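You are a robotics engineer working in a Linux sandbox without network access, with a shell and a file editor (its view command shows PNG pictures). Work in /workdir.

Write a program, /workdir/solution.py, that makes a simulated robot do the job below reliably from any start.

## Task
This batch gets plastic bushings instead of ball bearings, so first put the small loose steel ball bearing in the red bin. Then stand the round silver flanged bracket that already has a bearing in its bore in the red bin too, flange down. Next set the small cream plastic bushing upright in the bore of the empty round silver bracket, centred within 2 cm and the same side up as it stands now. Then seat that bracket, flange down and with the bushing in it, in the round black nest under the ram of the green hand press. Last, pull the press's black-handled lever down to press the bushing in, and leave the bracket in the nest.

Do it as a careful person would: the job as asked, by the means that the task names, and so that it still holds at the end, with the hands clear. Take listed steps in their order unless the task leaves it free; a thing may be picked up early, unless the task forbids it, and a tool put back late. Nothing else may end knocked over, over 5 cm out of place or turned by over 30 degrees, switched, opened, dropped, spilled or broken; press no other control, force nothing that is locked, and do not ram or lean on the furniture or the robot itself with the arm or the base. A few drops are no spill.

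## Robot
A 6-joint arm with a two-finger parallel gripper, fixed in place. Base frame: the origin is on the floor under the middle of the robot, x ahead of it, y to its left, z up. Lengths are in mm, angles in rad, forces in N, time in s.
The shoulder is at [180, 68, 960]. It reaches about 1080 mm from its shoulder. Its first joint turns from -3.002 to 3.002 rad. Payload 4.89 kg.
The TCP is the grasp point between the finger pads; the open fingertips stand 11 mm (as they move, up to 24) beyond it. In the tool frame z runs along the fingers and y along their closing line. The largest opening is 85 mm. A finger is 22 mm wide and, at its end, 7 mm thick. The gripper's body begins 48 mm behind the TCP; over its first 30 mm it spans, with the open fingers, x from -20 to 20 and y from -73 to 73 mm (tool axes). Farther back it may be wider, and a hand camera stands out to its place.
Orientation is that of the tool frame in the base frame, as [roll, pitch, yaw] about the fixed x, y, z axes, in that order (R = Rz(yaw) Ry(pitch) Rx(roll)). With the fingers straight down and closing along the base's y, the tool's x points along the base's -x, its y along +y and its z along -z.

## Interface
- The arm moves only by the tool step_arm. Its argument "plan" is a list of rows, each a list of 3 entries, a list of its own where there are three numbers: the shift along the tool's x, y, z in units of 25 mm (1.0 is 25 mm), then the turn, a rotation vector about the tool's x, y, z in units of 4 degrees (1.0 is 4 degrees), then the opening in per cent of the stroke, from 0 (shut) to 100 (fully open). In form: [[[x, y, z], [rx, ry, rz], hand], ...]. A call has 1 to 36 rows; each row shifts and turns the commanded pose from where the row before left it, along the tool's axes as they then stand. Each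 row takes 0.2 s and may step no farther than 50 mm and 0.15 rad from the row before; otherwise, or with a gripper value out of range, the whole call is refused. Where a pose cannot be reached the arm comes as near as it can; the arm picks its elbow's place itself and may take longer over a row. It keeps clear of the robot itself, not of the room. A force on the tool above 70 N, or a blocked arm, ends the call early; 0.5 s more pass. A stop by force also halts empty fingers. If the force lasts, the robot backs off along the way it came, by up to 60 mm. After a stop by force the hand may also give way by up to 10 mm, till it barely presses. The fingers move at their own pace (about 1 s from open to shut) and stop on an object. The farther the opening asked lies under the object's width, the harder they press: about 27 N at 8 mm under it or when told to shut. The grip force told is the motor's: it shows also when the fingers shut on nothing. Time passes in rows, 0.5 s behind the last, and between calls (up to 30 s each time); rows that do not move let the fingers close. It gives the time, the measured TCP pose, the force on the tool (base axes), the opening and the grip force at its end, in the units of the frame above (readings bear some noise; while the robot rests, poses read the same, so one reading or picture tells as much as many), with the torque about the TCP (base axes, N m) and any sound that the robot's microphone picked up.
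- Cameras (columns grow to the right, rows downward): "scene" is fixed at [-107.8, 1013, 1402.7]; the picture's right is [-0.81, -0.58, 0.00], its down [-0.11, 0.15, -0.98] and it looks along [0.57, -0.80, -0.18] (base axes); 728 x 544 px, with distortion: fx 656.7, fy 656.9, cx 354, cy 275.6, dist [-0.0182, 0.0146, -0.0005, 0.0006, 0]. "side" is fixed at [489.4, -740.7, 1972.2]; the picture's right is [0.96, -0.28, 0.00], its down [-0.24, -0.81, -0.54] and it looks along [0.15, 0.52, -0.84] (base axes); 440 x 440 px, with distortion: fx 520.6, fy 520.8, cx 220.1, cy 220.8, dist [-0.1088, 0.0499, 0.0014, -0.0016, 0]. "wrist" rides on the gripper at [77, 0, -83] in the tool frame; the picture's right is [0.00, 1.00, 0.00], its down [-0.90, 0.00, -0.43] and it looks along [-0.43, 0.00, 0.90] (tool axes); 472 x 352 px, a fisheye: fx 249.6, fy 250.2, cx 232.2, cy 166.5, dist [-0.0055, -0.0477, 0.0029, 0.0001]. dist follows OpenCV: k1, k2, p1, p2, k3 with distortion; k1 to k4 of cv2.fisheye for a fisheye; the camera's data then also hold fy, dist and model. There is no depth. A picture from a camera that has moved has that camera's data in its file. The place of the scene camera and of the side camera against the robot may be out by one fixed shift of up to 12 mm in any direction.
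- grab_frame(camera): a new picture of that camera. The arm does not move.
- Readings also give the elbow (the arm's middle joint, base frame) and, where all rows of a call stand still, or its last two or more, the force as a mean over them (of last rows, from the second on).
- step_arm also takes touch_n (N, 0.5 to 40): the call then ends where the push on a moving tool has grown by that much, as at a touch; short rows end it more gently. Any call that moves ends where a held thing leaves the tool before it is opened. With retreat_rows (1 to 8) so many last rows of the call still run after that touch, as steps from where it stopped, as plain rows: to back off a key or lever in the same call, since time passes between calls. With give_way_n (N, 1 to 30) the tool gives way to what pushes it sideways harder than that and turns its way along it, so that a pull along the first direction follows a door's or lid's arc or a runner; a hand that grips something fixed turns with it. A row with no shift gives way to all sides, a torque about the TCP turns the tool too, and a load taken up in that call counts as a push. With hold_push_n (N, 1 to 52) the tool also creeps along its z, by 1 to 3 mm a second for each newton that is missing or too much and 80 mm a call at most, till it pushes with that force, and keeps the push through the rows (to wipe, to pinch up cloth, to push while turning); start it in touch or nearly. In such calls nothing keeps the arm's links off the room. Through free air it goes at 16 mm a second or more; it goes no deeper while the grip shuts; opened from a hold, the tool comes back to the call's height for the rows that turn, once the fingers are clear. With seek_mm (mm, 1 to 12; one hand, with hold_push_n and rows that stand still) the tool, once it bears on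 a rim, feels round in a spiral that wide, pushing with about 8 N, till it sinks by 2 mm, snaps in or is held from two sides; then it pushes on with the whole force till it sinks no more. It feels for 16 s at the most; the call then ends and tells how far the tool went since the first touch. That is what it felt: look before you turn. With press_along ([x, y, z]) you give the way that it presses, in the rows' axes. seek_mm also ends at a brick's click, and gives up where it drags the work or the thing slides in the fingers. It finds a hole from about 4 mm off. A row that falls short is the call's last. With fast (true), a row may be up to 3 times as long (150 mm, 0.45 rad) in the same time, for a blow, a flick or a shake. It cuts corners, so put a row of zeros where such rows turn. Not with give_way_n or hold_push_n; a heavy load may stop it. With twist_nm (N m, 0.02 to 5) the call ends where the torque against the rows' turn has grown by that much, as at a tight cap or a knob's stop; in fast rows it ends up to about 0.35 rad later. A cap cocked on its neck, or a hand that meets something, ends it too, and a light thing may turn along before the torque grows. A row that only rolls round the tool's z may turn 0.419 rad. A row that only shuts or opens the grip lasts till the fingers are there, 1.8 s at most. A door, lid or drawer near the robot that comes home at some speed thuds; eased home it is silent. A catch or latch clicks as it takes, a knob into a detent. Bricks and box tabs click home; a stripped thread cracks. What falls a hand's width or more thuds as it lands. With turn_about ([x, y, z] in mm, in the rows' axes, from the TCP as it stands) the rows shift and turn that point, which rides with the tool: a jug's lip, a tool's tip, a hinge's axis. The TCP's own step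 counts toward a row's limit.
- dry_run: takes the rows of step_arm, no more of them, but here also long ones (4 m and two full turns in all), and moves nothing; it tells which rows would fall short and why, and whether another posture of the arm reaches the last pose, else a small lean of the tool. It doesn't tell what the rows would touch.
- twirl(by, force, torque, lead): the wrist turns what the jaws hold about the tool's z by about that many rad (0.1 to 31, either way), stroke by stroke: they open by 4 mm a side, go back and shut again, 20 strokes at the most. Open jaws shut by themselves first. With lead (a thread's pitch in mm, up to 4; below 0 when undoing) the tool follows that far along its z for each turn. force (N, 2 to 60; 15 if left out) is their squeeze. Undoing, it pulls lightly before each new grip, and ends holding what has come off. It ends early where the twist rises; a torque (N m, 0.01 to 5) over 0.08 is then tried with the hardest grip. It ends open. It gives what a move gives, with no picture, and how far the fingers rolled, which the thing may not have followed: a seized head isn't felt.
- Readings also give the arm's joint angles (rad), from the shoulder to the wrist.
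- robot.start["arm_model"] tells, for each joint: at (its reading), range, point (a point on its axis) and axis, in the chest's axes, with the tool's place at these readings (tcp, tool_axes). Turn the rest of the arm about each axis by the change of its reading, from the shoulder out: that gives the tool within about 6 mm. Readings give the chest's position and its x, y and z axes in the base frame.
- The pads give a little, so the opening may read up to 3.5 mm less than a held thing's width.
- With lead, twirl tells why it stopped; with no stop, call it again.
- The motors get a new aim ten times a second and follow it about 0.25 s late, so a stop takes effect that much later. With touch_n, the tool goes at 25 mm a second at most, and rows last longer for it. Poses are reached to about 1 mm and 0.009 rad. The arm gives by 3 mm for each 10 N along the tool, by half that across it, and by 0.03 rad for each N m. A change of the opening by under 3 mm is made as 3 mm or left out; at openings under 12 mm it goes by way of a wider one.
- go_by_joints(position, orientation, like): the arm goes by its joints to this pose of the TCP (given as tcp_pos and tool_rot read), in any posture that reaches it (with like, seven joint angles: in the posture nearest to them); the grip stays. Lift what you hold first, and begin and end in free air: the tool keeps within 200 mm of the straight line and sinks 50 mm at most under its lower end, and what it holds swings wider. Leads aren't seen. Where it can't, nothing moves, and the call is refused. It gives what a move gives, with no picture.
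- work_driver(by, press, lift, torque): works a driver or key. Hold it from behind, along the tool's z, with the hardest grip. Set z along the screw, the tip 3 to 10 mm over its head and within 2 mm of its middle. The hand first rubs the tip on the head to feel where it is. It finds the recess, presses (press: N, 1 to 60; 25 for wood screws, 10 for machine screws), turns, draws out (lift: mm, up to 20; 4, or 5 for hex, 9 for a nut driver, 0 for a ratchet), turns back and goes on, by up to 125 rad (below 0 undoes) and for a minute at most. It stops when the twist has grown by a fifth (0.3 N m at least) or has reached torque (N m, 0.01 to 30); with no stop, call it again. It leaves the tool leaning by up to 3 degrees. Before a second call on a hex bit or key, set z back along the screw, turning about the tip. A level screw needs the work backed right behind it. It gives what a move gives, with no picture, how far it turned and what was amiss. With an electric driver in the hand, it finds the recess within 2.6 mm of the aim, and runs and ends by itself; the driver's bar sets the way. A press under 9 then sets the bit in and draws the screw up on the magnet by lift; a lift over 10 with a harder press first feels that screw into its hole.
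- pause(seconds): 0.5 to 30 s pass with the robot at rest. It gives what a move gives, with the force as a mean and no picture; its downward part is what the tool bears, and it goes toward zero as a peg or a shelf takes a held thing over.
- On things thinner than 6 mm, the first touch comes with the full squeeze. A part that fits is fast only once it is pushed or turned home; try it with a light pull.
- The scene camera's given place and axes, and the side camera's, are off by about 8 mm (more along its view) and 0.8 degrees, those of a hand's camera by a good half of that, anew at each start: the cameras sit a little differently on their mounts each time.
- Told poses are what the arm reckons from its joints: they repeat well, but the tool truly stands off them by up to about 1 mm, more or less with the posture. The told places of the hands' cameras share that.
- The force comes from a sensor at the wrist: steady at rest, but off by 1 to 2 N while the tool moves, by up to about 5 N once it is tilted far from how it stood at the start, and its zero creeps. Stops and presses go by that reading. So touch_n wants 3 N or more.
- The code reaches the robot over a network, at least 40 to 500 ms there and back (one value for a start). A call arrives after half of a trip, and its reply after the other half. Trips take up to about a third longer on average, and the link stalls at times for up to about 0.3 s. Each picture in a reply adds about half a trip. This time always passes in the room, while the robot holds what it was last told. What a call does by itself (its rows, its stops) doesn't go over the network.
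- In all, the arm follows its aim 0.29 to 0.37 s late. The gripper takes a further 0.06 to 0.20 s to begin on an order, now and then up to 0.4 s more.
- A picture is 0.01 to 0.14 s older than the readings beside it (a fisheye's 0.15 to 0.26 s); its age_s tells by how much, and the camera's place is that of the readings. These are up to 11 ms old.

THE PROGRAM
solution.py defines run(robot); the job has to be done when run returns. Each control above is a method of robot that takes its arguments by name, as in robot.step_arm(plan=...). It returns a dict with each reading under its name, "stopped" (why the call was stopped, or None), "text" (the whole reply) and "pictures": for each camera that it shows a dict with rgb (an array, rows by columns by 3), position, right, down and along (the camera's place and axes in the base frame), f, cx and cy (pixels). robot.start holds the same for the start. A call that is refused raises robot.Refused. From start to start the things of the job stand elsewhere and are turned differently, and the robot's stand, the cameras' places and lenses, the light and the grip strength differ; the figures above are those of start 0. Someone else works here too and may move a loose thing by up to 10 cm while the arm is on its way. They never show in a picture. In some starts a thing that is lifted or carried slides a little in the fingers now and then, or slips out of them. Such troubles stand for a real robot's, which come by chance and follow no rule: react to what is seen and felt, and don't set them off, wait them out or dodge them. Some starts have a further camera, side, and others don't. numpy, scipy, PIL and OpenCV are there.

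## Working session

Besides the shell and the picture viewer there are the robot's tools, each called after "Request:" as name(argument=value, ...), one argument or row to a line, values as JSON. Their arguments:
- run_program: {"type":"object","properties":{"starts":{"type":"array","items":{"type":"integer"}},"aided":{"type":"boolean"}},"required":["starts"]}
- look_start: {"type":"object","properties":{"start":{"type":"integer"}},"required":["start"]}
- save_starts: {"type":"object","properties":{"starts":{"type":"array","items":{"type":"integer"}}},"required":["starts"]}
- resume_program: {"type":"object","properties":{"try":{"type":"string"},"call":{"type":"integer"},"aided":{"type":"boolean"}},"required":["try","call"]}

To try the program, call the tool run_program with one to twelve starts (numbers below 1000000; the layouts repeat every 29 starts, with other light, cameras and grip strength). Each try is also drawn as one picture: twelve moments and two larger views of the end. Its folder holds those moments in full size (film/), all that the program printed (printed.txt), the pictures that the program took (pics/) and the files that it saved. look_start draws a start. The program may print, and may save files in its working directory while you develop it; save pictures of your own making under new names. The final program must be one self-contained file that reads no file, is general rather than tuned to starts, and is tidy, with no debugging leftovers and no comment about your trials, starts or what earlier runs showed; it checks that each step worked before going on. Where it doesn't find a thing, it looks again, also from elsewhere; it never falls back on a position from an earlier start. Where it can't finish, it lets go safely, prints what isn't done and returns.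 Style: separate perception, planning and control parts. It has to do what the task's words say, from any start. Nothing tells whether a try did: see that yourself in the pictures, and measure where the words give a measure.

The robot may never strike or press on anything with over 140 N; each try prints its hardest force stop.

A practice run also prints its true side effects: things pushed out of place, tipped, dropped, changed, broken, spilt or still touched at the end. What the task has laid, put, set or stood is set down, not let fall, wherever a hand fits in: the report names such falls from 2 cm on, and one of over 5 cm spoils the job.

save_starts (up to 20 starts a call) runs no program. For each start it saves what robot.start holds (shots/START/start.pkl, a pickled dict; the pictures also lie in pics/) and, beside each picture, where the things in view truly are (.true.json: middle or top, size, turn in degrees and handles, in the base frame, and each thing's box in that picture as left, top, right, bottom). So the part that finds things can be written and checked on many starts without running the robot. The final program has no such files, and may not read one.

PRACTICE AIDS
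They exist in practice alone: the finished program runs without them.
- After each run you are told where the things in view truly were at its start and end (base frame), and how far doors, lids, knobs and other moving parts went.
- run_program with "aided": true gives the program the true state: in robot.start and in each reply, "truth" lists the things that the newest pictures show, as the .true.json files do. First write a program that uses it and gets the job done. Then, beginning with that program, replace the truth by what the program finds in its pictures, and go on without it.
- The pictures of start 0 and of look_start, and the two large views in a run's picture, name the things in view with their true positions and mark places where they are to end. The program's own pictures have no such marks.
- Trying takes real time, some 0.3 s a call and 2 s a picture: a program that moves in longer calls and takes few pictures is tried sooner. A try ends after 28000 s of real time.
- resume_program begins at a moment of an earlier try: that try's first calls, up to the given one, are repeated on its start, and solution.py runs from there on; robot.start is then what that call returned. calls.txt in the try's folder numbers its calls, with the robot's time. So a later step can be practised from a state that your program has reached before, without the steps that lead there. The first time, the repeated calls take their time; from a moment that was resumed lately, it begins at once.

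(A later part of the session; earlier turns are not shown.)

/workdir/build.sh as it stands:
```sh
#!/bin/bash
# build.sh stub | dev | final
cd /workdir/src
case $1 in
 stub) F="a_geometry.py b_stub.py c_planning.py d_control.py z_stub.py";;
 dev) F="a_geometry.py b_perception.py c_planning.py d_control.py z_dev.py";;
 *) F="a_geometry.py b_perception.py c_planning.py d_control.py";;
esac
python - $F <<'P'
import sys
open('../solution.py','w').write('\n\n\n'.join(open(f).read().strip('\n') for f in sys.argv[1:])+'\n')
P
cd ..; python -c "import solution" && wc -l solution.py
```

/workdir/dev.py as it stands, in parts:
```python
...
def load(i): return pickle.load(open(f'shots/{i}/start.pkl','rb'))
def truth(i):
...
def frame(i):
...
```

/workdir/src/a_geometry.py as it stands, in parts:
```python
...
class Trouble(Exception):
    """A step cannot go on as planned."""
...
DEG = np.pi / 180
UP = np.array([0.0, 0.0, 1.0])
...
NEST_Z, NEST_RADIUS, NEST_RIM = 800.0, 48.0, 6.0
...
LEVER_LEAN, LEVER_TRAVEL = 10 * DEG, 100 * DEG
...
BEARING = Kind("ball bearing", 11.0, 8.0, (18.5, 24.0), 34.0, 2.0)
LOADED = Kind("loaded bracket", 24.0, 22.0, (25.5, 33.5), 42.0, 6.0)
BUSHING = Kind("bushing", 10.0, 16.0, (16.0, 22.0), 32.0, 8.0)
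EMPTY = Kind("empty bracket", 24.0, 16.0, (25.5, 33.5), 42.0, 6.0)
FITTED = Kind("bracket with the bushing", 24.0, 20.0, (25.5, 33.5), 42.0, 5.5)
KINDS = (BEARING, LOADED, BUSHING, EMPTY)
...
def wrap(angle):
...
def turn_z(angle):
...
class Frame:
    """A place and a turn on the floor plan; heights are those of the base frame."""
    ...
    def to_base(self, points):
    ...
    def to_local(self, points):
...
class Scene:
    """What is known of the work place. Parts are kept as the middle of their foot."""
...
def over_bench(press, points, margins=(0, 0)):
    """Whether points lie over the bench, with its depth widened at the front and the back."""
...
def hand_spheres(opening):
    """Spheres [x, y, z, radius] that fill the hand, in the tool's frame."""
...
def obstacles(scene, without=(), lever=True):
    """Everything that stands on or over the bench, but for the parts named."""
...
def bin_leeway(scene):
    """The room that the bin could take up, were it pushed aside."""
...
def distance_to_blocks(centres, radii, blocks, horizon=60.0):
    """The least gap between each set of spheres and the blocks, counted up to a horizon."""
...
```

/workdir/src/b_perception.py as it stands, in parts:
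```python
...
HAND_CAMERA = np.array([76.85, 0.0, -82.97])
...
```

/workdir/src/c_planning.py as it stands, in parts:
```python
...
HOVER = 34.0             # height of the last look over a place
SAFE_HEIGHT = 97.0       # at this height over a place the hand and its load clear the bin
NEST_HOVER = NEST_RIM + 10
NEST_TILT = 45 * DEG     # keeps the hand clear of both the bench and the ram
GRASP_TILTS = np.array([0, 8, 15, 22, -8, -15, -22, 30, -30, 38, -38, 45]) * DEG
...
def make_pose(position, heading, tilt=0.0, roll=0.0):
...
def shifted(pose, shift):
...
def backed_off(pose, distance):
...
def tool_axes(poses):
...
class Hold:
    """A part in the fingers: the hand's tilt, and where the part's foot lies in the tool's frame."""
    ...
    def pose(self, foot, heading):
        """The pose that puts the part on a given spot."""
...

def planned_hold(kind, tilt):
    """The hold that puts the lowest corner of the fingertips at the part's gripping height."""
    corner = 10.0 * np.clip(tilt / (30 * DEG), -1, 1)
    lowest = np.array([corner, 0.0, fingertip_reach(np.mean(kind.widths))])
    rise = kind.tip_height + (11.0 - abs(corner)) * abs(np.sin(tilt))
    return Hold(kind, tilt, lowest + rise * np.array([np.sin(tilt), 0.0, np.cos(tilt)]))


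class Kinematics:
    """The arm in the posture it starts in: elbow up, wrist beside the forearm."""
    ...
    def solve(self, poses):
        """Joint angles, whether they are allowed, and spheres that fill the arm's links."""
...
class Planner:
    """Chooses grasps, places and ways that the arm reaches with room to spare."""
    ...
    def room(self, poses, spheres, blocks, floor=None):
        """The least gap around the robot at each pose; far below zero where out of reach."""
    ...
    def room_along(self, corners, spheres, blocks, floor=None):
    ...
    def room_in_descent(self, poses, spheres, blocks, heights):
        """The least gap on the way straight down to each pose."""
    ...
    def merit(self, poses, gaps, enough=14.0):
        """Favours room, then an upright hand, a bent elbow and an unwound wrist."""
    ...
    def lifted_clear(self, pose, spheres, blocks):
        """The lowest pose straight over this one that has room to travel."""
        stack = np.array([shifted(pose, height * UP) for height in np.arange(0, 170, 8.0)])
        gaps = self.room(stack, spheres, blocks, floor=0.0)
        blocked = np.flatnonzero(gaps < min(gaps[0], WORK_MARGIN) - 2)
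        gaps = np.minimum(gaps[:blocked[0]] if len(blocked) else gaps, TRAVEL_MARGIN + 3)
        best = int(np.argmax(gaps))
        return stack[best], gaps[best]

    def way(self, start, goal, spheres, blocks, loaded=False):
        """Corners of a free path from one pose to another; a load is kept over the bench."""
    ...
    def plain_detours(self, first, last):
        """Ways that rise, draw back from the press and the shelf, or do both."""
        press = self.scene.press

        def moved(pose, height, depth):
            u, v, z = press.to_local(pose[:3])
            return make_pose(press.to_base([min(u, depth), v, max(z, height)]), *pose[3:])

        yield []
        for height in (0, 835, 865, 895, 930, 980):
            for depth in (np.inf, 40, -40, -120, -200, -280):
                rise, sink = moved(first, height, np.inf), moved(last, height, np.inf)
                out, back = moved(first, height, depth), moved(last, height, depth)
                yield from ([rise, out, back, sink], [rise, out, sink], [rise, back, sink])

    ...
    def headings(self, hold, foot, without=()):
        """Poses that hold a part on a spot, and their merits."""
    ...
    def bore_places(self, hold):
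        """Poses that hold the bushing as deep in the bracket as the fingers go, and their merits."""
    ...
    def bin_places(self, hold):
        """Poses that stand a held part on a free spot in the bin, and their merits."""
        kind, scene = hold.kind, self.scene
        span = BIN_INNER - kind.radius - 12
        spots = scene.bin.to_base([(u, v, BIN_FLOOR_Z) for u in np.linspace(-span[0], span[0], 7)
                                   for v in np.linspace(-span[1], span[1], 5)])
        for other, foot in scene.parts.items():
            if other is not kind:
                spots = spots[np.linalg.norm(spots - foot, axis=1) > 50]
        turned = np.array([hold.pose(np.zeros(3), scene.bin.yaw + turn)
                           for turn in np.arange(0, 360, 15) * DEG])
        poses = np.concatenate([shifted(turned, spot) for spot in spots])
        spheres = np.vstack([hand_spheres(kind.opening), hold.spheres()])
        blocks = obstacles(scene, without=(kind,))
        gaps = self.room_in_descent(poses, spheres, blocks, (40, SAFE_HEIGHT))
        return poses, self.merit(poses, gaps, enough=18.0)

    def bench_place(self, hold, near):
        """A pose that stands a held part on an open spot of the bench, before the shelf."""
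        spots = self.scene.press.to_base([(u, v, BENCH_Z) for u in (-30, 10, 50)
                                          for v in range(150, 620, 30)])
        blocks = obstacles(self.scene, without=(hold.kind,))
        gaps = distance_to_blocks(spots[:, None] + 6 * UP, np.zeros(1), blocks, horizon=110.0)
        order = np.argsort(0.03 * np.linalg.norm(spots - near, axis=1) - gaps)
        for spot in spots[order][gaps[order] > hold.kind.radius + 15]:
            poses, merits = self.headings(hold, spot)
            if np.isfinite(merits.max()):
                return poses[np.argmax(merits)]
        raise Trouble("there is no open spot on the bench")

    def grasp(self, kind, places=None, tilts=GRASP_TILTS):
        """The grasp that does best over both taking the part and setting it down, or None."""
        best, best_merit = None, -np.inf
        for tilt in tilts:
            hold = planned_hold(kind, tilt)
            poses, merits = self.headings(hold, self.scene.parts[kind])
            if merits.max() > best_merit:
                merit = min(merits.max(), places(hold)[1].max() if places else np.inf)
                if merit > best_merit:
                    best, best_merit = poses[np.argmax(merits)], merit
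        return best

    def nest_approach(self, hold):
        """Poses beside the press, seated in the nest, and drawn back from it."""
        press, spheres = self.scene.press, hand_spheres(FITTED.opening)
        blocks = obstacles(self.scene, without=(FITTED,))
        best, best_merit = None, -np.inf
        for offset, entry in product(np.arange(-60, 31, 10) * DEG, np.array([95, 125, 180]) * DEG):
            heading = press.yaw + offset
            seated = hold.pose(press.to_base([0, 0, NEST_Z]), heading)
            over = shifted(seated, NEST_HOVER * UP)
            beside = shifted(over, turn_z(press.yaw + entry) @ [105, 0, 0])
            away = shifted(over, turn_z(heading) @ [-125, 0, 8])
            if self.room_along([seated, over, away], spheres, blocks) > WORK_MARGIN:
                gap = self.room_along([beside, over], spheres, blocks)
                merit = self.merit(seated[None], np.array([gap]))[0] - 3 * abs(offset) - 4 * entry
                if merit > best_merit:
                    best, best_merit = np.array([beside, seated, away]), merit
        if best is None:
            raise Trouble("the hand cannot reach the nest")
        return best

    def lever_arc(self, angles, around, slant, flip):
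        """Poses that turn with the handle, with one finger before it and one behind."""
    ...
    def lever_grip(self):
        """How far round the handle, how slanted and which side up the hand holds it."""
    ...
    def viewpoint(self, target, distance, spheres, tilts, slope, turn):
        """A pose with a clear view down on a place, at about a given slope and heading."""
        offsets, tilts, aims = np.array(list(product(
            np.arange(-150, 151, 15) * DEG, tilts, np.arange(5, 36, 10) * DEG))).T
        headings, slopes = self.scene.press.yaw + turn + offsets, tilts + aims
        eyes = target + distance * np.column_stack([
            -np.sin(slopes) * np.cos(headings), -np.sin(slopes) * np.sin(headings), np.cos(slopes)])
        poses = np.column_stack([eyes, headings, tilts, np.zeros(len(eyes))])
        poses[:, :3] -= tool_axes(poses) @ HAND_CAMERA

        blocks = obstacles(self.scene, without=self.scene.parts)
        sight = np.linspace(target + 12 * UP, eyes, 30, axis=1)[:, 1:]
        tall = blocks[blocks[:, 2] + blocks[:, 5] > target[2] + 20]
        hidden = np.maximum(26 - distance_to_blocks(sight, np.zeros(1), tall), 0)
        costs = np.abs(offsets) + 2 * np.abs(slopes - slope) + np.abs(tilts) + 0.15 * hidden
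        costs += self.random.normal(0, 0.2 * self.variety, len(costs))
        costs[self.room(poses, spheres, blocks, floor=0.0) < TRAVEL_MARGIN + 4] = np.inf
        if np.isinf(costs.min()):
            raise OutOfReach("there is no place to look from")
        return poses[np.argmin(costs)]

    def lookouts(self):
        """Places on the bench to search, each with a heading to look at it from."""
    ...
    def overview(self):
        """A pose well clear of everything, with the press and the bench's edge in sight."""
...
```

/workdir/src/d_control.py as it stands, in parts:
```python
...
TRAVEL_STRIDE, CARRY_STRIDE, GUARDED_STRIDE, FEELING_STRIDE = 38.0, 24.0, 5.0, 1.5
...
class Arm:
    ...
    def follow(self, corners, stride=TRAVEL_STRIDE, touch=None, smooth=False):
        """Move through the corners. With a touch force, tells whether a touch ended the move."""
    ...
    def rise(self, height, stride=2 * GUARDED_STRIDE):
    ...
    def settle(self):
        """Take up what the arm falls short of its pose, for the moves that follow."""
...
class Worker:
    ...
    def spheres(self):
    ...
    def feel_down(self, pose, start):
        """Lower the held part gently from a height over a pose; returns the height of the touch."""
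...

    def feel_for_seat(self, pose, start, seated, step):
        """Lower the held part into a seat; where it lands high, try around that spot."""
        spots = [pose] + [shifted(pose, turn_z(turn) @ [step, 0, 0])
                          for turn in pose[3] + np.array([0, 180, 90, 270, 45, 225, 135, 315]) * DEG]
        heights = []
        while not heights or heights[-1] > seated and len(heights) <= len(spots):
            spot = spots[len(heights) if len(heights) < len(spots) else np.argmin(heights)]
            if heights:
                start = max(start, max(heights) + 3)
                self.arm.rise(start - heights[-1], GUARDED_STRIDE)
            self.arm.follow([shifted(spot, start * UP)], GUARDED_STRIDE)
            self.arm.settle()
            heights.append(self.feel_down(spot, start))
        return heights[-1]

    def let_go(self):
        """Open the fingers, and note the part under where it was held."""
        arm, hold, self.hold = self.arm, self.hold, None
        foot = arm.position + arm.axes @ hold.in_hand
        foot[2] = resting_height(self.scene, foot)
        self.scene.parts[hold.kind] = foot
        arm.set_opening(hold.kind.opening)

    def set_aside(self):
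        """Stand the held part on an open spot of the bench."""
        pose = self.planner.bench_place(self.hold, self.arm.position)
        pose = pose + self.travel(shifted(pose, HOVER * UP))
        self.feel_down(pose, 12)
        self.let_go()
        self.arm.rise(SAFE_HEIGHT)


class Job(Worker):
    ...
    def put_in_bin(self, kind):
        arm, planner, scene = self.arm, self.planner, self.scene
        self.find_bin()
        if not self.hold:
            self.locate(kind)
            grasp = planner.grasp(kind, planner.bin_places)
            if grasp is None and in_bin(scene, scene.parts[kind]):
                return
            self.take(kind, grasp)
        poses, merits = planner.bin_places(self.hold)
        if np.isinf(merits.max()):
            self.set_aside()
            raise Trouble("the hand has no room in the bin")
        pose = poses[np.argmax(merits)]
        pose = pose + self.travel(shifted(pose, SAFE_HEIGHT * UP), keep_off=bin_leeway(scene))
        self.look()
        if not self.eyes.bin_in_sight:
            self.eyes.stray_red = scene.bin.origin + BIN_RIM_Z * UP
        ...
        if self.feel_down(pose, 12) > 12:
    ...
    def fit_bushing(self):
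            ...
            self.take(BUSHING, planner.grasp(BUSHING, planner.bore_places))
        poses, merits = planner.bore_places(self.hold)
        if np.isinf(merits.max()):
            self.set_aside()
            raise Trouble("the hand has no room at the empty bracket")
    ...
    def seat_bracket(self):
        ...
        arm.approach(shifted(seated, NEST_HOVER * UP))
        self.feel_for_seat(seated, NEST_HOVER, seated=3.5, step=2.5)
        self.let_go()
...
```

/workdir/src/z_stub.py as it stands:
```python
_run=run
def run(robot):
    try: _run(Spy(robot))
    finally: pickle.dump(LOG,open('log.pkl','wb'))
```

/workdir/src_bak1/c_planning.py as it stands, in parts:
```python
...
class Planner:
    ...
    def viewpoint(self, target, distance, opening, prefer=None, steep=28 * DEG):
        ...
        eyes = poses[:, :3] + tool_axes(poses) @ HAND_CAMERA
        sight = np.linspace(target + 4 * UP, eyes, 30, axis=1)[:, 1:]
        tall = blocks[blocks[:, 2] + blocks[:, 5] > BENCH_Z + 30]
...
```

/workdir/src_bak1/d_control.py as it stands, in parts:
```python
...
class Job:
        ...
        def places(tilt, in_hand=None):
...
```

```bash
cd /workdir && python - <<'E'
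s=open('src/d_control.py').read()
a=s.index('    def feel_for_seat'); b=s.index('    def let_go')
s=s[:a]+'''    def feel_for_seat(self, pose, start, seated, step):
        """Lower the held part into a seat. Where it lands high, try around for a lower spot."""
        def height_at(spot):
            self.arm.rise(pose[2] + start - self.arm.pose[2], GUARDED_STRIDE)
            self.arm.follow([shifted(spot, start * UP)], GUARDED_STRIDE)
            self.arm.settle()
            return self.feel_down(spot, start)

        turns = pose[3] + np.array([0, 180, 90, 270, 45, 225, 135, 315]) * DEG
        spots, heights = [pose, *(shifted(pose, turn_z(turn) @ [step, 0, 0]) for turn in turns)], []
        for spot in spots:
            heights.append(height_at(spot))
            if heights[-1] <= seated or np.ptp(heights) > 4:
                break
        lowest = int(np.argmin(heights))
        return heights[-1] if lowest == len(heights) - 1 else height_at(spots[lowest])

'''+s[b:]
s=s.replace("seated=3.5, step=2.5","seated=3.5, step=3.5")
open('src/d_control.py','w').write(s)
E
cat > t_plan.py <<'E'
import dev,time,sys,pickle
for f in ('a_geometry','b_perception','c_planning'): exec(compile(open(f'src/{f}.py').read(),f,'exec'))
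np.set_printoptions(suppress=True,precision=2,linewidth=170)
def scene_of(i):
    T=dev.truth(i); R,o=dev.frame(i); s=Scene(); s.press=Frame(o[0],o[1],np.arctan2(R[1,0],R[0,0]))
    b=T['red reject bin']; s.bin=Frame(*b['centre'][:2],b['yaw']*DEG); s.tape=Frame(*s.press.to_base([30,-200 if i%29==16 else -170,0])[:2],0)
    for k,n in zip(KINDS,('ball bearing','loaded bearing bracket','drive coupling','bearing bracket')): s.parts[k]=np.array([*T[n]['centre'][:2],750.])
    return s
if __name__=='__main__':
    for i in eval(sys.argv[1]):
        t0=time.time(); st=dev.load(i); s=scene_of(i); P=Planner(Kinematics(st),s); cur=make_pose(st['tcp_pos'],0); out=[]; TL=np.array([0,15,30,45])*DEG
        def d(p,k):
            if p is None: raise Trouble('no grasp '+k.label)
            return '(t%d g%d)'%(round(p[4]/DEG),P.room(p,hand_spheres(k.opening),obstacles(s,(k,EMPTY) if k is BUSHING else (k,)))[0])
        def go(p,h=None,extra=(),o=42):
            global cur
            sp=np.vstack([hand_spheres(28),h.spheres()]) if h else hand_spheres(o)
            w=P.way(cur,p,sp,np.array([*obstacles(s),*extra]),bool(h)); L=np.linalg.norm(np.diff(w,axis=0)[:,:3],axis=1).sum()-np.linalg.norm(cur[:3]-p[:3])
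            if h: out.append('w%d'%L+('!OFF' if not over_bench(s.press,np.array(w)[2:-1,:3],(-10,0)).all() else ''))
            elif L>200: out.append('e%d'%L)
            cur=w[-1]
        def see(p,dist,slope,turn=0,o=42):
            v=P.viewpoint(p,dist,hand_spheres(o),TL,slope*DEG,turn*DEG); go(v,o=o); e=v[:3]+tool_axes(v)@HAND_CAMERA-p; sl=np.arccos(e[2]/dist)/DEG
            if abs(sl-slope)>6: out.append('s%d/%d'%(sl,slope))
        try:
            go(P.overview(),o=85); N=s.press.to_base([0,0,NEST_Z]); see(N,270,40,o=85); see(N,270,35,-60,o=85)
            for p,t in P.lookouts()[:3]: see(p,330,20,o=85)
            for k in KINDS: see(s.parts[k],205,15,o=85)
            for k in (BEARING,LOADED):
                g=P.grasp(k,P.bin_places); out.append(d(g,k)); go(shifted(g,SAFE_HEIGHT*UP)); cur=shifted(cur,(14-SAFE_HEIGHT)*UP); del s.parts[k]; h=planned_hold(k,g[4])
                ps,m=P.bin_places(h); p=ps[m.argmax()]; go(shifted(p,SAFE_HEIGHT*UP),h,bin_leeway(s)); s.parts[k]=p[:3]+tool_axes(p)@h.in_hand; out.append(d(p,k)); see(s.parts[k],205,15)
            k=BUSHING; g=P.grasp(k,P.bore_places); out.append(d(g,k)); go(shifted(g,SAFE_HEIGHT*UP)); cur=shifted(cur,(14-SAFE_HEIGHT)*UP); del s.parts[k]; h=planned_hold(k,g[4])
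            ps,m=P.bore_places(h); p=ps[m.argmax()]; out.append(d(p,k)); go(shifted(p,HOVER*UP),h); s.parts[FITTED]=s.parts.pop(EMPTY)
            k=FITTED; g=P.grasp(k,tilts=[NEST_TILT]); out.append(d(g,k)); go(shifted(g,SAFE_HEIGHT*UP)); cur=shifted(cur,(14-SAFE_HEIGHT)*UP); del s.parts[k]; h=planned_hold(k,g[4])
            a=P.nest_approach(h); go(a[0],h); out.append('nest h%d from %s g%d'%(wrap(a[1][3]-s.press.yaw)/DEG,s.press.to_local(a[0][:3])[:2].round(),P.room_along([a[0],shifted(a[1],NEST_HOVER*UP)],hand_spheres(42),obstacles(s)))); cur=a[2]+cur-a[0]; see(N,260,40)
            g=P.lever_grip(); arc=P.lever_arc(np.linspace(0,LEVER_TRAVEL,11),*g); go(backed_off(arc[0],75),o=56); see(N,260,40,o=56); go(P.overview())
        except Trouble as e: out.append('TROUBLE '+str(e))
        print(i,' '.join(out),'%.0fs'%(time.time()-t0),flush=True)
E
export OMP_NUM_THREADS=1 OPENBLAS_NUM_THREADS=1; (python t_plan.py "range(15)" > /tmp/a.txt 2>&1 &  python t_plan.py "range(15,29)" > /tmp/b.txt 2>&1; wait; cat /tmp/a.txt /tmp/b.txt)
```

```text
0 s49/40 s49/35 (t0 g15) w61 (t0 g26) (t0 g34) w61 (t0 g6) (t0 g40) (t0 g60) w15 (t45 g23) w6 nest h-40 from [-67.  92.] g10 s49/40 s49/40 4s
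1 s49/40 s49/35 s30/15 (t0 g42) w60 (t0 g26) (t-15 g34) w62 (t-15 g6) s4/15 (t8 g60) (t8 g22) w6 (t45 g23) w61 nest h-40 from [-67.  92.] g10 s49/40 s49/40 3s
2 s49/40 s49/35 (t0 g58) w65 (t0 g17) (t15 g21) w63 (t15 g15) (t0 g24) (t0 g60) w5 (t45 g23) w7 nest h-40 from [-67.  92.] g10 s49/40 s49/40 4s
3 s49/40 s49/35 s39/15 s30/15 (t0 g60) w62 (t0 g26) (t8 g24) w384 (t8 g6) (t8 g49) (t8 g23) w61 (t45 g23) w6 nest h-40 from [-67.  92.] g10 s49/40 s49/40 4s
4 s49/40 s49/35 s35/20 s30/15 (t0 g15) w63 (t0 g26) (t0 g18) w59 (t0 g6) s4/15 (t15 g37) (t15 g21) w7 (t45 g15) w31 nest h-40 from [-67.  92.] g10 s49/40 s49/40 4s
5 s49/40 s49/35 (t0 g15) w90 (t0 g17) (t-22 g20) w191 (t-22 g13) e295 (t0 g60) (t0 g16) w7 (t45 g17) w146 nest h-40 from [-67.  92.] g10 s49/40 s49/40 4s
6 s49/40 s49/35 s44/15 (t0 g26) w62 (t0 g26) (t22 g7) w232 (t22 g5) (t0 g16) (t0 g60) w5 (t45 g23) w5 nest h-40 from [-67.  92.] g10 s49/40 s49/40 4s
7 s49/40 s49/35 s4/15 (t0 g42) w63 (t0 g23) (t0 g60) w103 (t0 g15) s4/15 (t8 g12) (t8 g26) w166 (t45 g23) w6 nest h-40 from [-67.  92.] g10 s49/40 s49/40 4s
8 s49/40 s49/35 (t0 g34) w62 (t0 g14) (t15 g57) w96 (t15 g17) s30/15 (t0 g60) (t0 g60) w6 (t45 g23) w6 nest h-40 from [-67.  92.] g10 s49/40 s49/40 3s
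9 s49/40 s49/35 s25/15 s30/15 (t0 g34) w61 (t0 g26) (t-8 g23) w114 (t-8 g6) (t0 g36) (t0 g21) w5 (t45 g23) w6 nest h-40 from [-67.  92.] g10 s49/40 s49/40 3s
10 s49/40 s49/35 (t0 g15) w59 (t0 g36) (t0 g14) w102 (t0 g6) (t0 g16) (t0 g60) w169 (t45 g23) w5 nest h-40 from [-67.  92.] g10 s49/40 s49/40 3s
11 s49/40 s49/35 s35/15 (t8 g25) w56 (t8 g17) (t-22 g15) w62 (t-22 g13) e364 s35/15 (t0 g40) (t0 g60) w6 (t45 g23) w7 nest h-40 from [-67.  92.] g10 s49/40 s49/40 3s
12 s49/40 s49/35 s35/15 s25/15 (t0 g37) w63 (t0 g26) (t-15 g26) w58 (t-15 g6) s4/15 (t0 g60) (t0 g14) w69 (t45 g15) w26 nest h-40 from [-67.  92.] g10 s49/40 s49/40 4s
13 s49/40 s49/35 (t8 g15) w63 (t8 g28) (t0 g43) w57 (t0 g6) (t0 g22) (t0 g48) w23 (t45 g23) w6 nest h-40 from [-67.  92.] g10 s49/40 s49/40 4s
14 s49/40 s49/35 s30/15 s25/15 (t0 g15) w64 (t0 g23) (t-15 g26) w211 (t-15 g12) s4/15 (t0 g14) (t0 g60) w7 (t45 g23) w6 nest h-40 from [-67.  92.] g10 s49/40 s49/40 4s
15 s49/40 s49/35 s4/15 (t8 g13) w61 (t8 g20) (t0 g60) w67 (t0 g7) (t0 g24) (t0 g60) w5 (t45 g23) w4 nest h-59 from [-14. 113.] g9 s49/40 s49/40 4s
16 s49/40 s49/35 (t0 g25) w63 (t0 g17) s25/15 (t8 g10) e278 w423!OFF (t8 g9) e204 s4/15 (t0 g60) (t0 g33) w6 (t45 g23) w6 nest h-40 from [-67.  92.] g10 s49/40 s49/40 5s
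17 s49/40 s49/35 s35/15 s39/15 s25/15 (t0 g6) w169 (t0 g23) (t-22 g16) w226 (t-22 g13) e313 s25/15 (t0 g14) (t0 g60) w7 (t45 g23) w6 nest h-40 from [-67.  92.] g10 s49/40 s49/40 4s
18 s49/40 s49/35 (t8 g52) w106 (t8 g12) s30/15 (t22 g21) w64 (t22 g5) e220 s44/15 (t0 g60) (t0 g60) w7 (t45 g23) w6 nest h-40 from [-67.  92.] g10 s49/40 s49/40 4s
19 s49/40 s49/35 (t-15 g60) w92 (t-15 g23) e324 s30/15 (t-30 g14) w67 (t-30 g7) e511 s39/15 (t15 g60) (t15 g43) w7 (t45 g23) w6 nest h-40 from [-67.  92.] g10 s49/40 s49/40 4s
20 s49/40 s49/35 (t0 g15) w66 (t0 g26) (t0 g36) w61 (t0 g6) s4/15 (t0 g40) (t0 g15) w4 (t45 g19) w68 nest h-40 from [-67.  92.] g10 s49/40 s49/40 3s
21 s49/40 s49/35 (t15 g7) w55 (t15 g23) (t0 g27) w51 (t0 g6) s4/15 (t0 g60) (t0 g35) w92 (t45 g23) w6 nest h-40 from [-67.  92.] g10 s49/40 s49/40 4s
22 s49/40 s49/35 (t15 g49) w64 (t15 g23) s25/15 (t0 g40) w55 (t0 g6) (t0 g60) (t0 g60) w5 (t45 g23) w6 nest h-40 from [-67.  92.] g10 s49/40 s49/40 4s
23 s49/40 s49/35 s30/15 s35/15 (t0 g40) w62 (t0 g36) (t-8 g32) w240 (t-8 g6) (t8 g15) (t8 g31) w154 (t45 g23) w5 nest h-40 from [-67.  92.] g10 s49/40 s49/40 4s
24 s49/40 s49/35 (t0 g18) w58 (t0 g26) (t0 g50) w58 (t0 g6) (t0 g60) (t0 g60) w6 (t45 g23) w7 nest h-40 from [-67.  92.] g10 s49/40 s49/40 4s
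25 s49/40 s49/35 s50/15 (t45 g3) w107 (t45 g3) s25/15 (t-22 g11) e219 w55 (t-22 g13) e383 (t0 g60) (t0 g60) w6 (t45 g23) w6 nest h-40 from [-67.  92.] g10 s49/40 s49/40 3s
26 s49/40 s49/35 (t0 g27) w61 (t0 g36) s25/15 (t0 g59) w262 (t0 g6) (t0 g49) (t0 g60) w6 (t45 g23) w6 nest h-40 from [-67.  92.] g10 s49/40 s49/40 4s
27 s49/40 s49/35 s25/15 (t-22 g39) w310 (t-22 g19) e434 s35/15 (t8 g34) w55 (t8 g3) s35/15 (t0 g60) (t0 g60) w5 (t45 g23) w6 nest h-40 from [-67.  92.] g10 s49/40 s49/40 4s
28 s49/40 s49/35 (t0 g16) w64 (t0 g17) s25/15 (t-22 g20) w452 (t-22 g13) e361 s30/15 (t0 g60) (t0 g24) w6 (t45 g23) w6 nest h-40 from [-67.  92.] g10 s49/40 s49/40 4s
```

```bash
cd /workdir && python - <<'E'
s=open('src/c_planning.py').read()
def rep(a,b):
    global s
    assert s.count(a)==1,(s.count(a),a)
    s=s.replace(a,b)
rep('np.linspace(target + 12 * UP, eyes','np.linspace(target + 4 * UP, eyes')
rep('(np.inf, 40, -40, -120, -200, -280)','(np.inf, 40, -20, -62, -120, -200, -280)')
rep('''                spots = spots[np.linalg.norm(spots - foot, axis=1) > 50]''','''                spots = spots[np.linalg.norm(spots - foot, axis=1) > 46]''')
rep('''        return poses, self.merit(poses, gaps, enough=18.0)
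''','''        central = np.linalg.norm(scene.bin.to_local(spots)[:, :2], axis=1) < 30
        crowding = np.repeat(8 * central * (kind is BEARING), len(turned))    # the bracket comes next
        return poses, self.merit(poses, gaps, enough=18.0) - crowding
''')
a=s.index('    def grasp(self'); b=s.index('    def nest_approach')
s=s[:a]+'''    def wrist_turns(self, poses, others):
        """How far the wrist's joints turn, all told, from each pose to each of the others."""
        wrists, other_wrists = (self.arm.solve(group)[0][:, 3:] for group in (poses, others))
        return np.abs(wrists[:, None] - other_wrists).sum(2)

    def choose(self, poses, merits, start):
        """The best of some poses to go to from a given one, or None."""
        merits = merits - 1.5 * self.wrist_turns(poses, start[None])[:, 0]
        return poses[np.argmax(merits)] if np.isfinite(merits.max()) else None

    def grasp(self, kind, places=None, tilts=GRASP_TILTS):
        """The grasp that does best over taking the part, carrying it and setting it down, or None."""
        best, best_merit = None, -np.inf
        for tilt in tilts:
            hold = planned_hold(kind, tilt)
            poses, merits = self.headings(hold, self.scene.parts[kind])
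            if places and merits.max() > best_merit:
                goals, goal_merits = places(hold)
                merits = np.max(np.minimum(merits[:, None], goal_merits)
                                - 1.5 * self.wrist_turns(poses, goals), axis=1)
            if merits.max() > best_merit:
                best, best_merit = poses[np.argmax(merits)], merits.max()
        return best

'''+s[b:]
rep('''    def bench_place(self, hold, near):''','''    def bench_place(self, hold, start):''')
rep('''np.linalg.norm(spots - near, axis=1)''','''np.linalg.norm(spots - start[:3], axis=1)''')
rep('''            poses, merits = self.headings(hold, spot)
            if np.isfinite(merits.max()):
                return poses[np.argmax(merits)]
''','''            pose = self.choose(*self.headings(hold, spot), start)
            if pose is not None:
                return pose
''')
open('src/c_planning.py','w').write(s)
s=open('src/d_control.py').read()
rep('bench_place(self.hold, self.arm.position)','bench_place(self.hold, self.arm.pose)')
rep('''        poses, merits = planner.bin_places(self.hold)
        if np.isinf(merits.max()):
''','''        pose = planner.choose(*planner.bin_places(self.hold), arm.pose)
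        if pose is None:
''')
rep('''        poses, merits = planner.bore_places(self.hold)
        if np.isinf(merits.max()):
''','''        pose = planner.choose(*planner.bore_places(self.hold), arm.pose)
        if pose is None:
''')
s=s.replace('''        pose = poses[np.argmax(merits)]
''','')
open('src/d_control.py','w').write(s)
s=open('t_plan.py').read()
rep('ps,m=P.bin_places(h); p=ps[m.argmax()]','p=P.choose(*P.bin_places(h),cur)')
rep('ps,m=P.bore_places(h); p=ps[m.argmax()]','p=P.choose(*P.bore_places(h),cur)')
rep("if h: out.append('w%d'%L+","if h: out.append('w%d^%d'%(L,np.array(w)[:,2].max()-750)+")
rep("out.append('nest h%d from %s g%d'%(wrap(a[1][3]-s.press.yaw)/DEG,s.press.to_local(a[0][:3])[:2].round(),","out.append('nest h%d g%d'%(wrap(a[1][3]-s.press.yaw)/DEG,")
rep("if abs(sl-slope)>6","if abs(sl-slope)>16")
open('t_plan.py','w').write(s)
E
export OMP_NUM_THREADS=1 OPENBLAS_NUM_THREADS=1; (python t_plan.py "range(15)" > /tmp/a.txt 2>&1 &  python t_plan.py "range(15,29)" > /tmp/b.txt 2>&1; wait; cat /tmp/a.txt /tmp/b.txt | tr -d '()')
python - <<'E'
import sys; sys.argv=['x']
exec(open('t_plan.py').read().split("if __name__")[0])
s=scene_of(25); P=Planner(Kinematics(dev.load(25)),s); print(s.press.to_local(s.parts[BEARING]),s.press.to_local(s.bin.origin),s.bin.yaw/DEG)
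B=obstacles(s,(BEARING,))
for t in GRASP_TILTS:
    h=planned_hold(BEARING,t); ps=np.array([h.pose(s.parts[BEARING],a) for a in np.arange(-180,180,2.5)*DEG]); g=P.room_in_descent(ps,hand_spheres(34),B,(15,34,60,97)); j=g.argmax()
    _,_,L,R=P.arm.solve(ps[j:j+1]); gl=distance_to_blocks(L[0][:,None],np.zeros(1),B,200.)-R
    print(round(t/DEG),round(ps[j,3]/DEG),g[j].round(1),P.room(ps[j],hand_spheres(34),B).round(1),'link',gl.argmin(),gl.min().round(1), 'bin',P.bin_places(h)[1].max().round(1))
E
```

```text
0 t0 g17 w60^126 t0 g14 t0 g33 w60^130 t0 g16 t0 g40 t0 g60 w15^73 t45 g23 w6^95 nest h-40 g10 4s
1 t0 g14 w57^126 t0 g14 t15 g14 w230^213 t15 g17 t8 g60 t8 g22 w6^75 t45 g23 w82^95 nest h-40 g10 4s
2 t0 g58 w65^126 t0 g14 t8 g52 w60^131 t8 g16 t0 g24 t0 g60 w5^73 t45 g23 w7^95 nest h-40 g10 4s
3 s39/15 t0 g60 w61^126 t0 g14 t15 g35 w419^132 t15 g17 t8 g58 t8 g23 w55^75 t45 g23 w6^95 nest h-40 g10 4s
4 t0 g15 w62^126 t0 g14 t0 g38 w106^145 t0 g16 t15 g37 t15 g21 w7^75 t45 g15 w31^95 nest h-40 g10 3s
5 t0 g16 w99^126 t0 g14 t8 g34 w64^131 t8 g17 t0 g60 t0 g16 w7^73 t45 g17 w146^145 nest h-40 g10 3s
6 s44/15 t0 g26 w61^126 t0 g14 t22 g7 w295^214 t22 g15 t0 g16 t0 g60 w5^73 t45 g23 w5^95 nest h-40 g10 4s
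7 t0 g35 w59^126 t0 g14 t0 g60 w105^145 t0 g16 t8 g12 t8 g27 w166^145 t45 g23 w6^95 nest h-40 g10 3s
8 t0 g33 w59^126 t0 g14 t15 g60 w81^132 t15 g17 t0 g60 t0 g60 w6^73 t45 g23 w6^95 nest h-40 g10 3s
9 t0 g32 w63^126 t0 g14 t8 g32 w98^145 t8 g16 t0 g41 t0 g21 w5^73 t45 g23 w6^95 nest h-40 g10 3s
10 t0 g15 w60^126 t0 g14 t0 g14 w104^145 t0 g16 t0 g16 t0 g60 w146^85 t45 g23 w5^95 nest h-40 g10 3s
11 s35/15 t8 g23 w57^127 t8 g14 t22 g14 w62^132 t22 g15 s35/15 t0 g40 t0 g60 w6^73 t45 g23 w7^95 nest h-40 g10 3s
12 s35/15 t0 g41 w61^126 t0 g14 t15 g14 w62^132 t15 g19 t0 g60 t0 g14 w47^73 t45 g15 w26^95 nest h-40 g10 3s
13 t8 g15 w62^127 t8 g16 t0 g43 w56^130 t0 g16 t0 g22 t0 g45 w23^73 t45 g23 w6^95 nest h-40 g10 3s
14 t0 g17 w64^126 t0 g14 t15 g29 w101^145 t15 g19 t0 g14 t0 g60 w7^73 t45 g23 w6^95 nest h-40 g10 3s
15 t8 g13 w58^127 t8 g16 t0 g52 w64^130 t0 g16 t0 g24 t0 g60 w5^73 t45 g23 w4^95 nest h-59 g9 4s
16 t0 g29 w61^126 t0 g14 t-8 g13 e276 w392^131!OFF t-8 g13 t0 g60 t0 g33 w6^73 t45 g23 w6^95 nest h-40 g10 5s
17 s35/15 s39/15 t0 g6 w118^167 t0 g14 t-22 g13 w62^132 t-22 g13 e323 t0 g14 t0 g60 w7^73 t45 g23 w6^95 nest h-40 g10 3s
18 t8 g60 w104^167 t8 g12 t15 g25 w63^132 t15 g6 s35/15 t0 g60 t0 g60 w7^73 t45 g23 w6^95 nest h-40 g10 4s
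19 t8 g60 w61^127 t8 g14 t15 g12 w81^132 t15 g14 t15 g60 t15 g43 w7^75 t45 g23 w6^95 nest h-40 g10 3s
20 t0 g32 w62^127 t0 g14 t0 g28 w65^130 t0 g16 t0 g40 t0 g15 w4^73 t45 g19 w68^115 nest h-40 g10 3s
21 t15 g7 w49^128 t15 g14 t0 g20 w57^130 t0 g16 t0 g60 t0 g40 w60^73 t45 g23 w6^95 nest h-40 g10 4s
22 t15 g49 w65^128 t15 g14 t0 g40 w56^130 t0 g16 t0 g60 t0 g60 w5^73 t45 g23 w6^95 nest h-40 g10 3s
23 s35/15 t0 g39 w62^126 t0 g14 t8 g17 w57^131 t8 g19 t8 g15 t8 g28 w216^211 t45 g23 w5^95 nest h-40 g10 3s
24 t0 g14 w54^126 t0 g14 t-8 g41 w107^171 t-8 g19 t0 g60 t0 g60 w6^73 t45 g23 w7^95 nest h-40 g10 4s
25 s50/15 t45 g3 w107^145 t45 g3 t-22 g11 e219 w55^132 t-22 g13 e383 t0 g60 t0 g58 w6^73 t45 g23 w6^95 nest h-40 g10 3s
26 t0 g25 w44^126 t0 g14 t0 g59 w210^130 t0 g16 t0 g48 t0 g60 w6^73 t45 g23 w6^95 nest h-40 g10 4s
27 t15 g38 w102^145 t15 g11 t-22 g60 w60^132 t-22 g21 e433 s35/15 t0 g60 t0 g60 w5^73 t45 g23 w6^95 nest h-40 g10 4s
28 t0 g27 w62^127 t0 g14 t15 g13 w237^197 t15 g17 s35/15 t0 g60 t0 g24 w6^73 t45 g23 w6^95 nest h-40 g10 4s
[ 44.  97. 750.] [210. 282.   0.] -76.0
0 -108 -0.3 [-0.3] link 14 12.9 bin 14.0
8 -88 2.6 [2.6] link 14 23.4 bin 14.7
15 -90 2.0 [2.] link 14 38.4 bin 12.3
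22 -90 0.8 [0.8] link 14 60.3 bin 7.0
-8 92 2.6 [2.6] link 14 23.4 bin 13.5
-15 90 2.0 [2.] link 14 38.4 bin 14.4
-22 90 0.8 [0.8] link 14 60.3 bin 13.9
30 -90 -0.0 [-0.] link 14 85.2 bin 5.4
-30 90 -0.0 [-0.] link 14 85.2 bin 7.6
38 -90 1.8 [1.8] link 14 100.1 bin 6.1
-38 90 1.8 [1.8] link 14 100.1 bin -1.7
45 -90 3.7 [3.7] link 14 84.6 bin -2.6
```

```bash
cd /workdir && python - <<'E'
s=open('src/c_planning.py').read()
def rep(a,b):
    global s
    assert s.count(a)==1,(s.count(a),a)
    s=s.replace(a,b)
rep('''        best = int(np.argmax(gaps))
        return stack''','''        best = int(np.argmax(gaps - 0.5 * np.arange(len(gaps))))
        return stack''')
rep('''def planned_hold(kind, tilt):
    """The hold that puts the lowest corner of the fingertips at the part's gripping height."""
''','''def planned_hold(kind, tilt, off_middle):
    """A hold that puts the lowest corner of the fingertips at the part's gripping height."""
''')
rep('''    return Hold(kind, tilt, lowest + rise * np.array([np.sin(tilt), 0.0, np.cos(tilt)]))''',
'''    upright = tool_axes(make_pose(np.zeros(3), 0.0, tilt))
    return Hold(kind, tilt, lowest + np.array([off_middle, 0.0, -rise]) @ upright)''')
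rep('''        for tilt in tilts:
            hold = planned_hold(kind, tilt)
            poses, merits = self.headings(hold, self.scene.parts[kind])
''','''        for off_middle, tilt in product((0, 5, -5), tilts):
            if off_middle and abs(tilt) > 20 * DEG:
                continue
            hold = planned_hold(kind, tilt, off_middle)
            poses, merits = self.headings(hold, self.scene.parts[kind])
            merits = merits - 0.7 * abs(off_middle)
''')
open('src/c_planning.py','w').write(s)
s=open('t_plan.py').read()
s=s.replace('del s.parts[k]; h=planned_hold(k,g[4])','h=Hold(k,g[4],tool_axes(g).T@(s.parts.pop(k)-g[:3])); out+=["OFFMID"]*bool(np.linalg.norm(h.in_hand-planned_hold(k,g[4],0).in_hand)>1)')
open('t_plan.py','w').write(s)
E
python - <<'E'
import sys; sys.argv=['x']
exec(open('t_plan.py').read().split("if __name__")[0])
for t in (0,15,-15,45): print(planned_hold(BEARING,t*DEG,0).in_hand,planned_hold(BEARING,t*DEG,5).in_hand)
E
export OMP_NUM_THREADS=1 OPENBLAS_NUM_THREADS=1; (python t_plan.py "range(15)" > /tmp/a.txt 2>&1 &  python t_plan.py "range(15,29)" > /tmp/b.txt 2>&1; wait; cat /tmp/a.txt /tmp/b.txt | tr -d '()' | grep -E "OFF|TROU|\^(1[6-9]|2)[0-9]|g[0-7] ")
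```

```text
[ 0.    0.   25.69] [-5.    0.   25.69]
[ 5.92  0.   27.12] [ 1.09  0.   28.41]
[-5.92  0.   27.12] [-10.75   0.    25.83]
[11.91  0.   25.6 ] [ 8.38  0.   29.14]
6 s44/15 t0 g26 w61^126 t0 g14 t22 g7 w315^248 t22 g15 t0 g16 t0 g60 w5^73 t45 g23 w5^95 nest h-40 g10 4s
16 t0 g29 w61^126 t0 g14 t-8 g13 e276 w392^131!OFF t-8 g13 t0 g60 t0 g33 w6^73 t45 g23 w6^95 nest h-40 g10 5s
17 s35/15 s39/15 t0 g10 OFFMID w62^126 t0 g14 t-22 g13 w62^132 t-22 g13 e323 t0 g14 t0 g60 w0^73 t45 g23 w6^95 nest h-40 g10 3s
18 t8 g60 w106^145 t8 g12 t8 g12 OFFMID w308^131!OFF t8 g7 t0 g60 t0 g60 w7^73 t45 g23 w6^95 nest h-40 g10 6s
21 t15 g11 OFFMID w49^128 t15 g13 t0 g20 w57^130 t0 g16 t0 g60 t0 g40 w60^73 t45 g23 w6^95 nest h-40 g10 4s
25 s50/15 t15 g6 OFFMID w104^145 t15 g15 t22 g9 w60^132 t22 g12 t0 g60 t0 g58 w6^73 t45 g23 w6^95 nest h-40 g10 3s
27 t8 g42 OFFMID w57^127 t8 g13 t-22 g60 w60^132 t-22 g21 e433 s35/15 t0 g60 t0 g60 w5^73 t45 g23 w6^95 nest h-40 g10 4s
```

```bash
cd /workdir && sed -i 's/merits = merits - 0.7 \* abs(off_middle)/merits = merits - 1.2 * abs(off_middle)/' src/c_planning.py && ./build.sh dev
```

```text
1700 solution.py
```

Request:
run_program(
  starts=[2,23,17,6],
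  aided=true,
)

```text
start 2: the program ran to its end; ended at 301 s after 143 calls; force stops 0; side effects: none; picture: runs/011_start2/film.png
truly, at the start (base frame, mm): ball bearing middle [760.0, -194.0, 754.0], turned 91.0 degrees; red reject bin middle [936.0, 141.0, 787.0], turned 171.0 degrees; loaded bearing bracket middle [816.0, 2.0, 758.0], turned -105.0 degrees; red reject bin top [936.0, 141.0, 753.0], turned 171.0 degrees; drive coupling middle [780.0, 157.0, 758.0], turned -140.0 degrees; bearing bracket middle [716.0, 103.0, 758.0], turned -95.0 degrees; line press nest top [740.0, -380.0, 800.0], turned -90.0 degrees; line press lever middle [799.0, -434.0, 1265.0], turned to -0.0 degrees (shut 0.0, open 100.0)
truly, at the end (base frame, mm): ball bearing middle [918.0, 165.0, 758.0], turned 121.0 degrees; red reject bin middle [936.0, 141.0, 787.0], turned 171.0 degrees; loaded bearing bracket middle [953.0, 126.0, 762.0], turned -98.0 degrees; red reject bin top [936.0, 141.0, 753.0], turned 171.0 degrees; drive coupling middle [742.0, -379.0, 812.0], turned 180.0 degrees; bearing bracket middle [742.0, -379.0, 808.0], turned -127.0 degrees; line press nest top [740.0, -380.0, 800.0], turned -90.0 degrees; line press lever middle [799.0, -434.0, 1265.0], turned to -0.0 degrees (shut 0.0, open 100.0); line press ram middle [740.0, -380.0, 1025.0], slid to 0.0 (shut 0.0, open 40.0)
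truly, parts that move: line press lever turns from 0 (shut) to 100 (open) degrees: -0 at the start, -0 to 91.5 on the way, -0 at the end; line press ram slides from 0 (shut) to 40 (open) mm: 0 at the start, 0 to 36.6 on the way, 0 at the end; ball bearing slides from 0 (shut) to 6 (open) mm: 0 at the start, 0 to 0 on the way, 0 at the end; voltage source power switch turns from 0 (shut) to 50 (open) degrees: -0 at the start, -0 to -0 on the way, -0 at the end; power meter power switch turns from 0 (shut) to 50 (open) degrees: -0 at the start, -0 to -0 on the way, -0 at the end; voltage source dial turns from 0 (shut) to 240 (open) degrees: 0 at the start, 0 to 0 on the way, 0 at the end
The job is done.

start 23: the program ran to its end; ended at 318 s after 144 calls; force stops 0; side effects: none; picture: runs/011_start23/film.png
truly, at the start (base frame, mm): ball bearing middle [641.0, 338.0, 754.0], turned -179.0 degrees; red reject bin middle [650.0, 619.0, 787.0], turned -35.0 degrees; loaded bearing bracket middle [783.0, 511.0, 758.0], turned -98.0 degrees; red reject bin top [650.0, 619.0, 753.0], turned -35.0 degrees; drive coupling middle [484.0, 627.0, 758.0], turned -54.0 degrees; bearing bracket middle [730.0, 402.0, 758.0], turned 148.0 degrees; line press nest top [792.0, 255.0, 800.0], turned -45.0 degrees; line press lever middle [872.0, 258.0, 1265.0], turned to -0.0 degrees (shut 0.0, open 100.0)
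truly, at the end (base frame, mm): ball bearing middle [602.0, 563.0, 758.0], turned -175.0 degrees; red reject bin middle [632.0, 566.0, 787.0], turned -35.0 degrees; loaded bearing bracket middle [656.0, 567.0, 762.0], turned -48.0 degrees; red reject bin top [632.0, 566.0, 753.0], turned -35.0 degrees; drive coupling middle [790.0, 255.0, 812.0], turned -124.0 degrees; bearing bracket middle [791.0, 255.0, 808.0], turned 108.0 degrees; line press nest top [792.0, 255.0, 800.0], turned -45.0 degrees; line press lever middle [872.0, 258.0, 1265.0], turned to -0.0 degrees (shut 0.0, open 100.0); line press ram middle [792.0, 255.0, 1025.0], slid to 0.0 (shut 0.0, open 40.0); voltage source power switch middle [891.0, 432.0, 1326.0], turned to -0.0 degrees (shut 0.0, open 50.0)
truly, parts that move: line press lever turns from 0 (shut) to 100 (open) degrees: -0 at the start, -0 to 92.2 on the way, -0 at the end; line press ram slides from 0 (shut) to 40 (open) mm: 0 at the start, 0 to 36.9 on the way, 0 at the end; ball bearing slides from 0 (shut) to 6 (open) mm: 0 at the start, 0 to 0 on the way, 0 at the end; voltage source power switch turns from 0 (shut) to 50 (open) degrees: -0 at the start, -0 to -0 on the way, -0 at the end; voltage source dial turns from 0 (shut) to 240 (open) degrees: 0 at the start, 0 to 0 on the way, 0 at the end
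The job is done.

start 17: the program ran to its end; ended at 146 s after 76 calls; force stops 0; side effects: none; picture: runs/011_start17/film.png
truly, at the start (base frame, mm): ball bearing middle [730.0, -282.0, 754.0], turned 31.0 degrees; red reject bin middle [944.0, -80.0, 787.0], turned -85.0 degrees; loaded bearing bracket middle [849.0, -266.0, 758.0], turned -47.0 degrees; red reject bin top [944.0, -80.0, 753.0], turned -85.0 degrees; drive coupling middle [842.0, 239.0, 758.0], turned -57.0 degrees; bearing bracket middle [702.0, -80.0, 758.0], turned 115.0 degrees; line press nest top [740.0, -380.0, 800.0], turned -90.0 degrees; line press lever middle [799.0, -434.0, 1265.0], turned to -0.0 degrees (shut 0.0, open 100.0)
truly, at the end (base frame, mm): ball bearing middle [730.0, -282.0, 754.0], turned 31.0 degrees; red reject bin middle [944.0, -80.0, 787.0], turned -85.0 degrees; loaded bearing bracket middle [849.0, -266.0, 758.0], turned -47.0 degrees; red reject bin top [944.0, -80.0, 753.0], turned -85.0 degrees; drive coupling middle [842.0, 239.0, 758.0], turned -57.0 degrees; bearing bracket middle [702.0, -80.0, 758.0], turned 115.0 degrees; line press nest top [740.0, -380.0, 800.0], turned -90.0 degrees; line press lever middle [799.0, -434.0, 1265.0], turned to -0.0 degrees (shut 0.0, open 100.0); line press ram middle [740.0, -380.0, 1025.0], slid to 0.0 (shut 0.0, open 40.0)
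truly, parts that move: line press lever turns from 0 (shut) to 100 (open) degrees: -0 at the start, -0 to -0 on the way, -0 at the end; line press ram slides from 0 (shut) to 40 (open) mm: 0 at the start, 0 to 0 on the way, 0 at the end; ball bearing slides from 0 (shut) to 6 (open) mm: 0 at the start, 0 to 0 on the way, 0 at the end
Trying to find the press: the fingers do not show well in the hand camera.
Trying to find the press: the fingers do not show well in the hand camera.
Trying to find the press: the fingers do not show well in the hand camera.
Trying to find the press: the fingers do not show well in the hand camera.
Trying to find the press: the fingers do not show well in the hand camera.
Trying to find the press: the fingers do not show well in the hand camera.
Trying to find the press: the fingers do not show well in the hand camera.
Trying to find the press: the fingers do not show well in the hand camera.
Not done: find the press; find the bin and the parts; put the ball bearing in the bin; stand the loaded bracket in the bin; set the bushing in the empty bracket; seat the bracket in the nest; press the bushing in.

start 6: the program ran to its end; ended at 2438 s after 1091 calls; force stops 0; side effects: none; picture: runs/011_start6/film.png
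truly, at the start (base frame, mm): ball bearing middle [711.0, -199.0, 754.0], turned -40.0 degrees; red reject bin middle [925.0, -25.0, 787.0], turned -61.0 degrees; loaded bearing bracket middle [971.0, -320.0, 758.0], turned -173.0 degrees; red reject bin top [925.0, -25.0, 753.0], turned -61.0 degrees; drive coupling middle [780.0, -306.0, 758.0], turned -131.0 degrees; bearing bracket middle [770.0, -220.0, 758.0], turned 163.0 degrees; line press nest top [790.0, -430.0, 800.0], turned -90.0 degrees; line press lever middle [849.0, -484.0, 1265.0], turned to -0.0 degrees (shut 0.0, open 100.0)
truly, at the end (base frame, mm): ball bearing middle [926.0, 55.0, 758.0], turned -33.0 degrees; red reject bin middle [925.0, -25.0, 787.0], turned -61.0 degrees; loaded bearing bracket middle [958.0, -30.0, 762.0], turned -171.0 degrees; red reject bin top [925.0, -25.0, 753.0], turned -61.0 degrees; drive coupling middle [780.0, -306.0, 758.0], turned -131.0 degrees; bearing bracket middle [770.0, -220.0, 758.0], turned 163.0 degrees; line press nest top [790.0, -430.0, 800.0], turned -90.0 degrees; line press lever middle [849.0, -484.0, 1265.0], turned to -0.0 degrees (shut 0.0, open 100.0); line press ram middle [790.0, -430.0, 1025.0], slid to 0.0 (shut 0.0, open 40.0); voltage source power switch middle [986.0, -375.0, 1326.0], turned to -0.0 degrees (shut 0.0, open 50.0)
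truly, parts that move: line press lever turns from 0 (shut) to 100 (open) degrees: -0 at the start, -0 to -0 on the way, -0 at the end; line press ram slides from 0 (shut) to 40 (open) mm: 0 at the start, 0 to 0 on the way, 0 at the end; ball bearing slides from 0 (shut) to 6 (open) mm: 0 at the start, 0 to 0 on the way, 0 at the end; voltage source power switch turns from 0 (shut) to 50 (open) degrees: -0 at the start, -0 to -0 on the way, -0 at the end; power meter power switch turns from 0 (shut) to 50 (open) degrees: -0 at the start, -0 to -0 on the way, -0 at the end; voltage source dial turns from 0 (shut) to 240 (open) degrees: 0 at the start, 0 to 0 on the way, 0 at the end
Trying to stand the loaded bracket in the bin: the loaded bracket was not found.
Trying to stand the loaded bracket in the bin: the loaded bracket was not found.
Trying to stand the loaded bracket in the bin: the loaded bracket was not found.
Trying to stand the loaded bracket in the bin: the loaded bracket was not found.
Trying to stand the loaded bracket in the bin: the loaded bracket was not found.
Trying to stand the loaded bracket in the bin: the loaded bracket was not found.
Trying to stand the loaded bracket in the bin: the loaded bracket was not found.
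Trying to stand the loaded bracket in the bin: the loaded bracket was not found.
Not done: stand the loaded bracket in the bin; set the bushing in the empty bracket; seat the bracket in the nest; press the bushing in.
```

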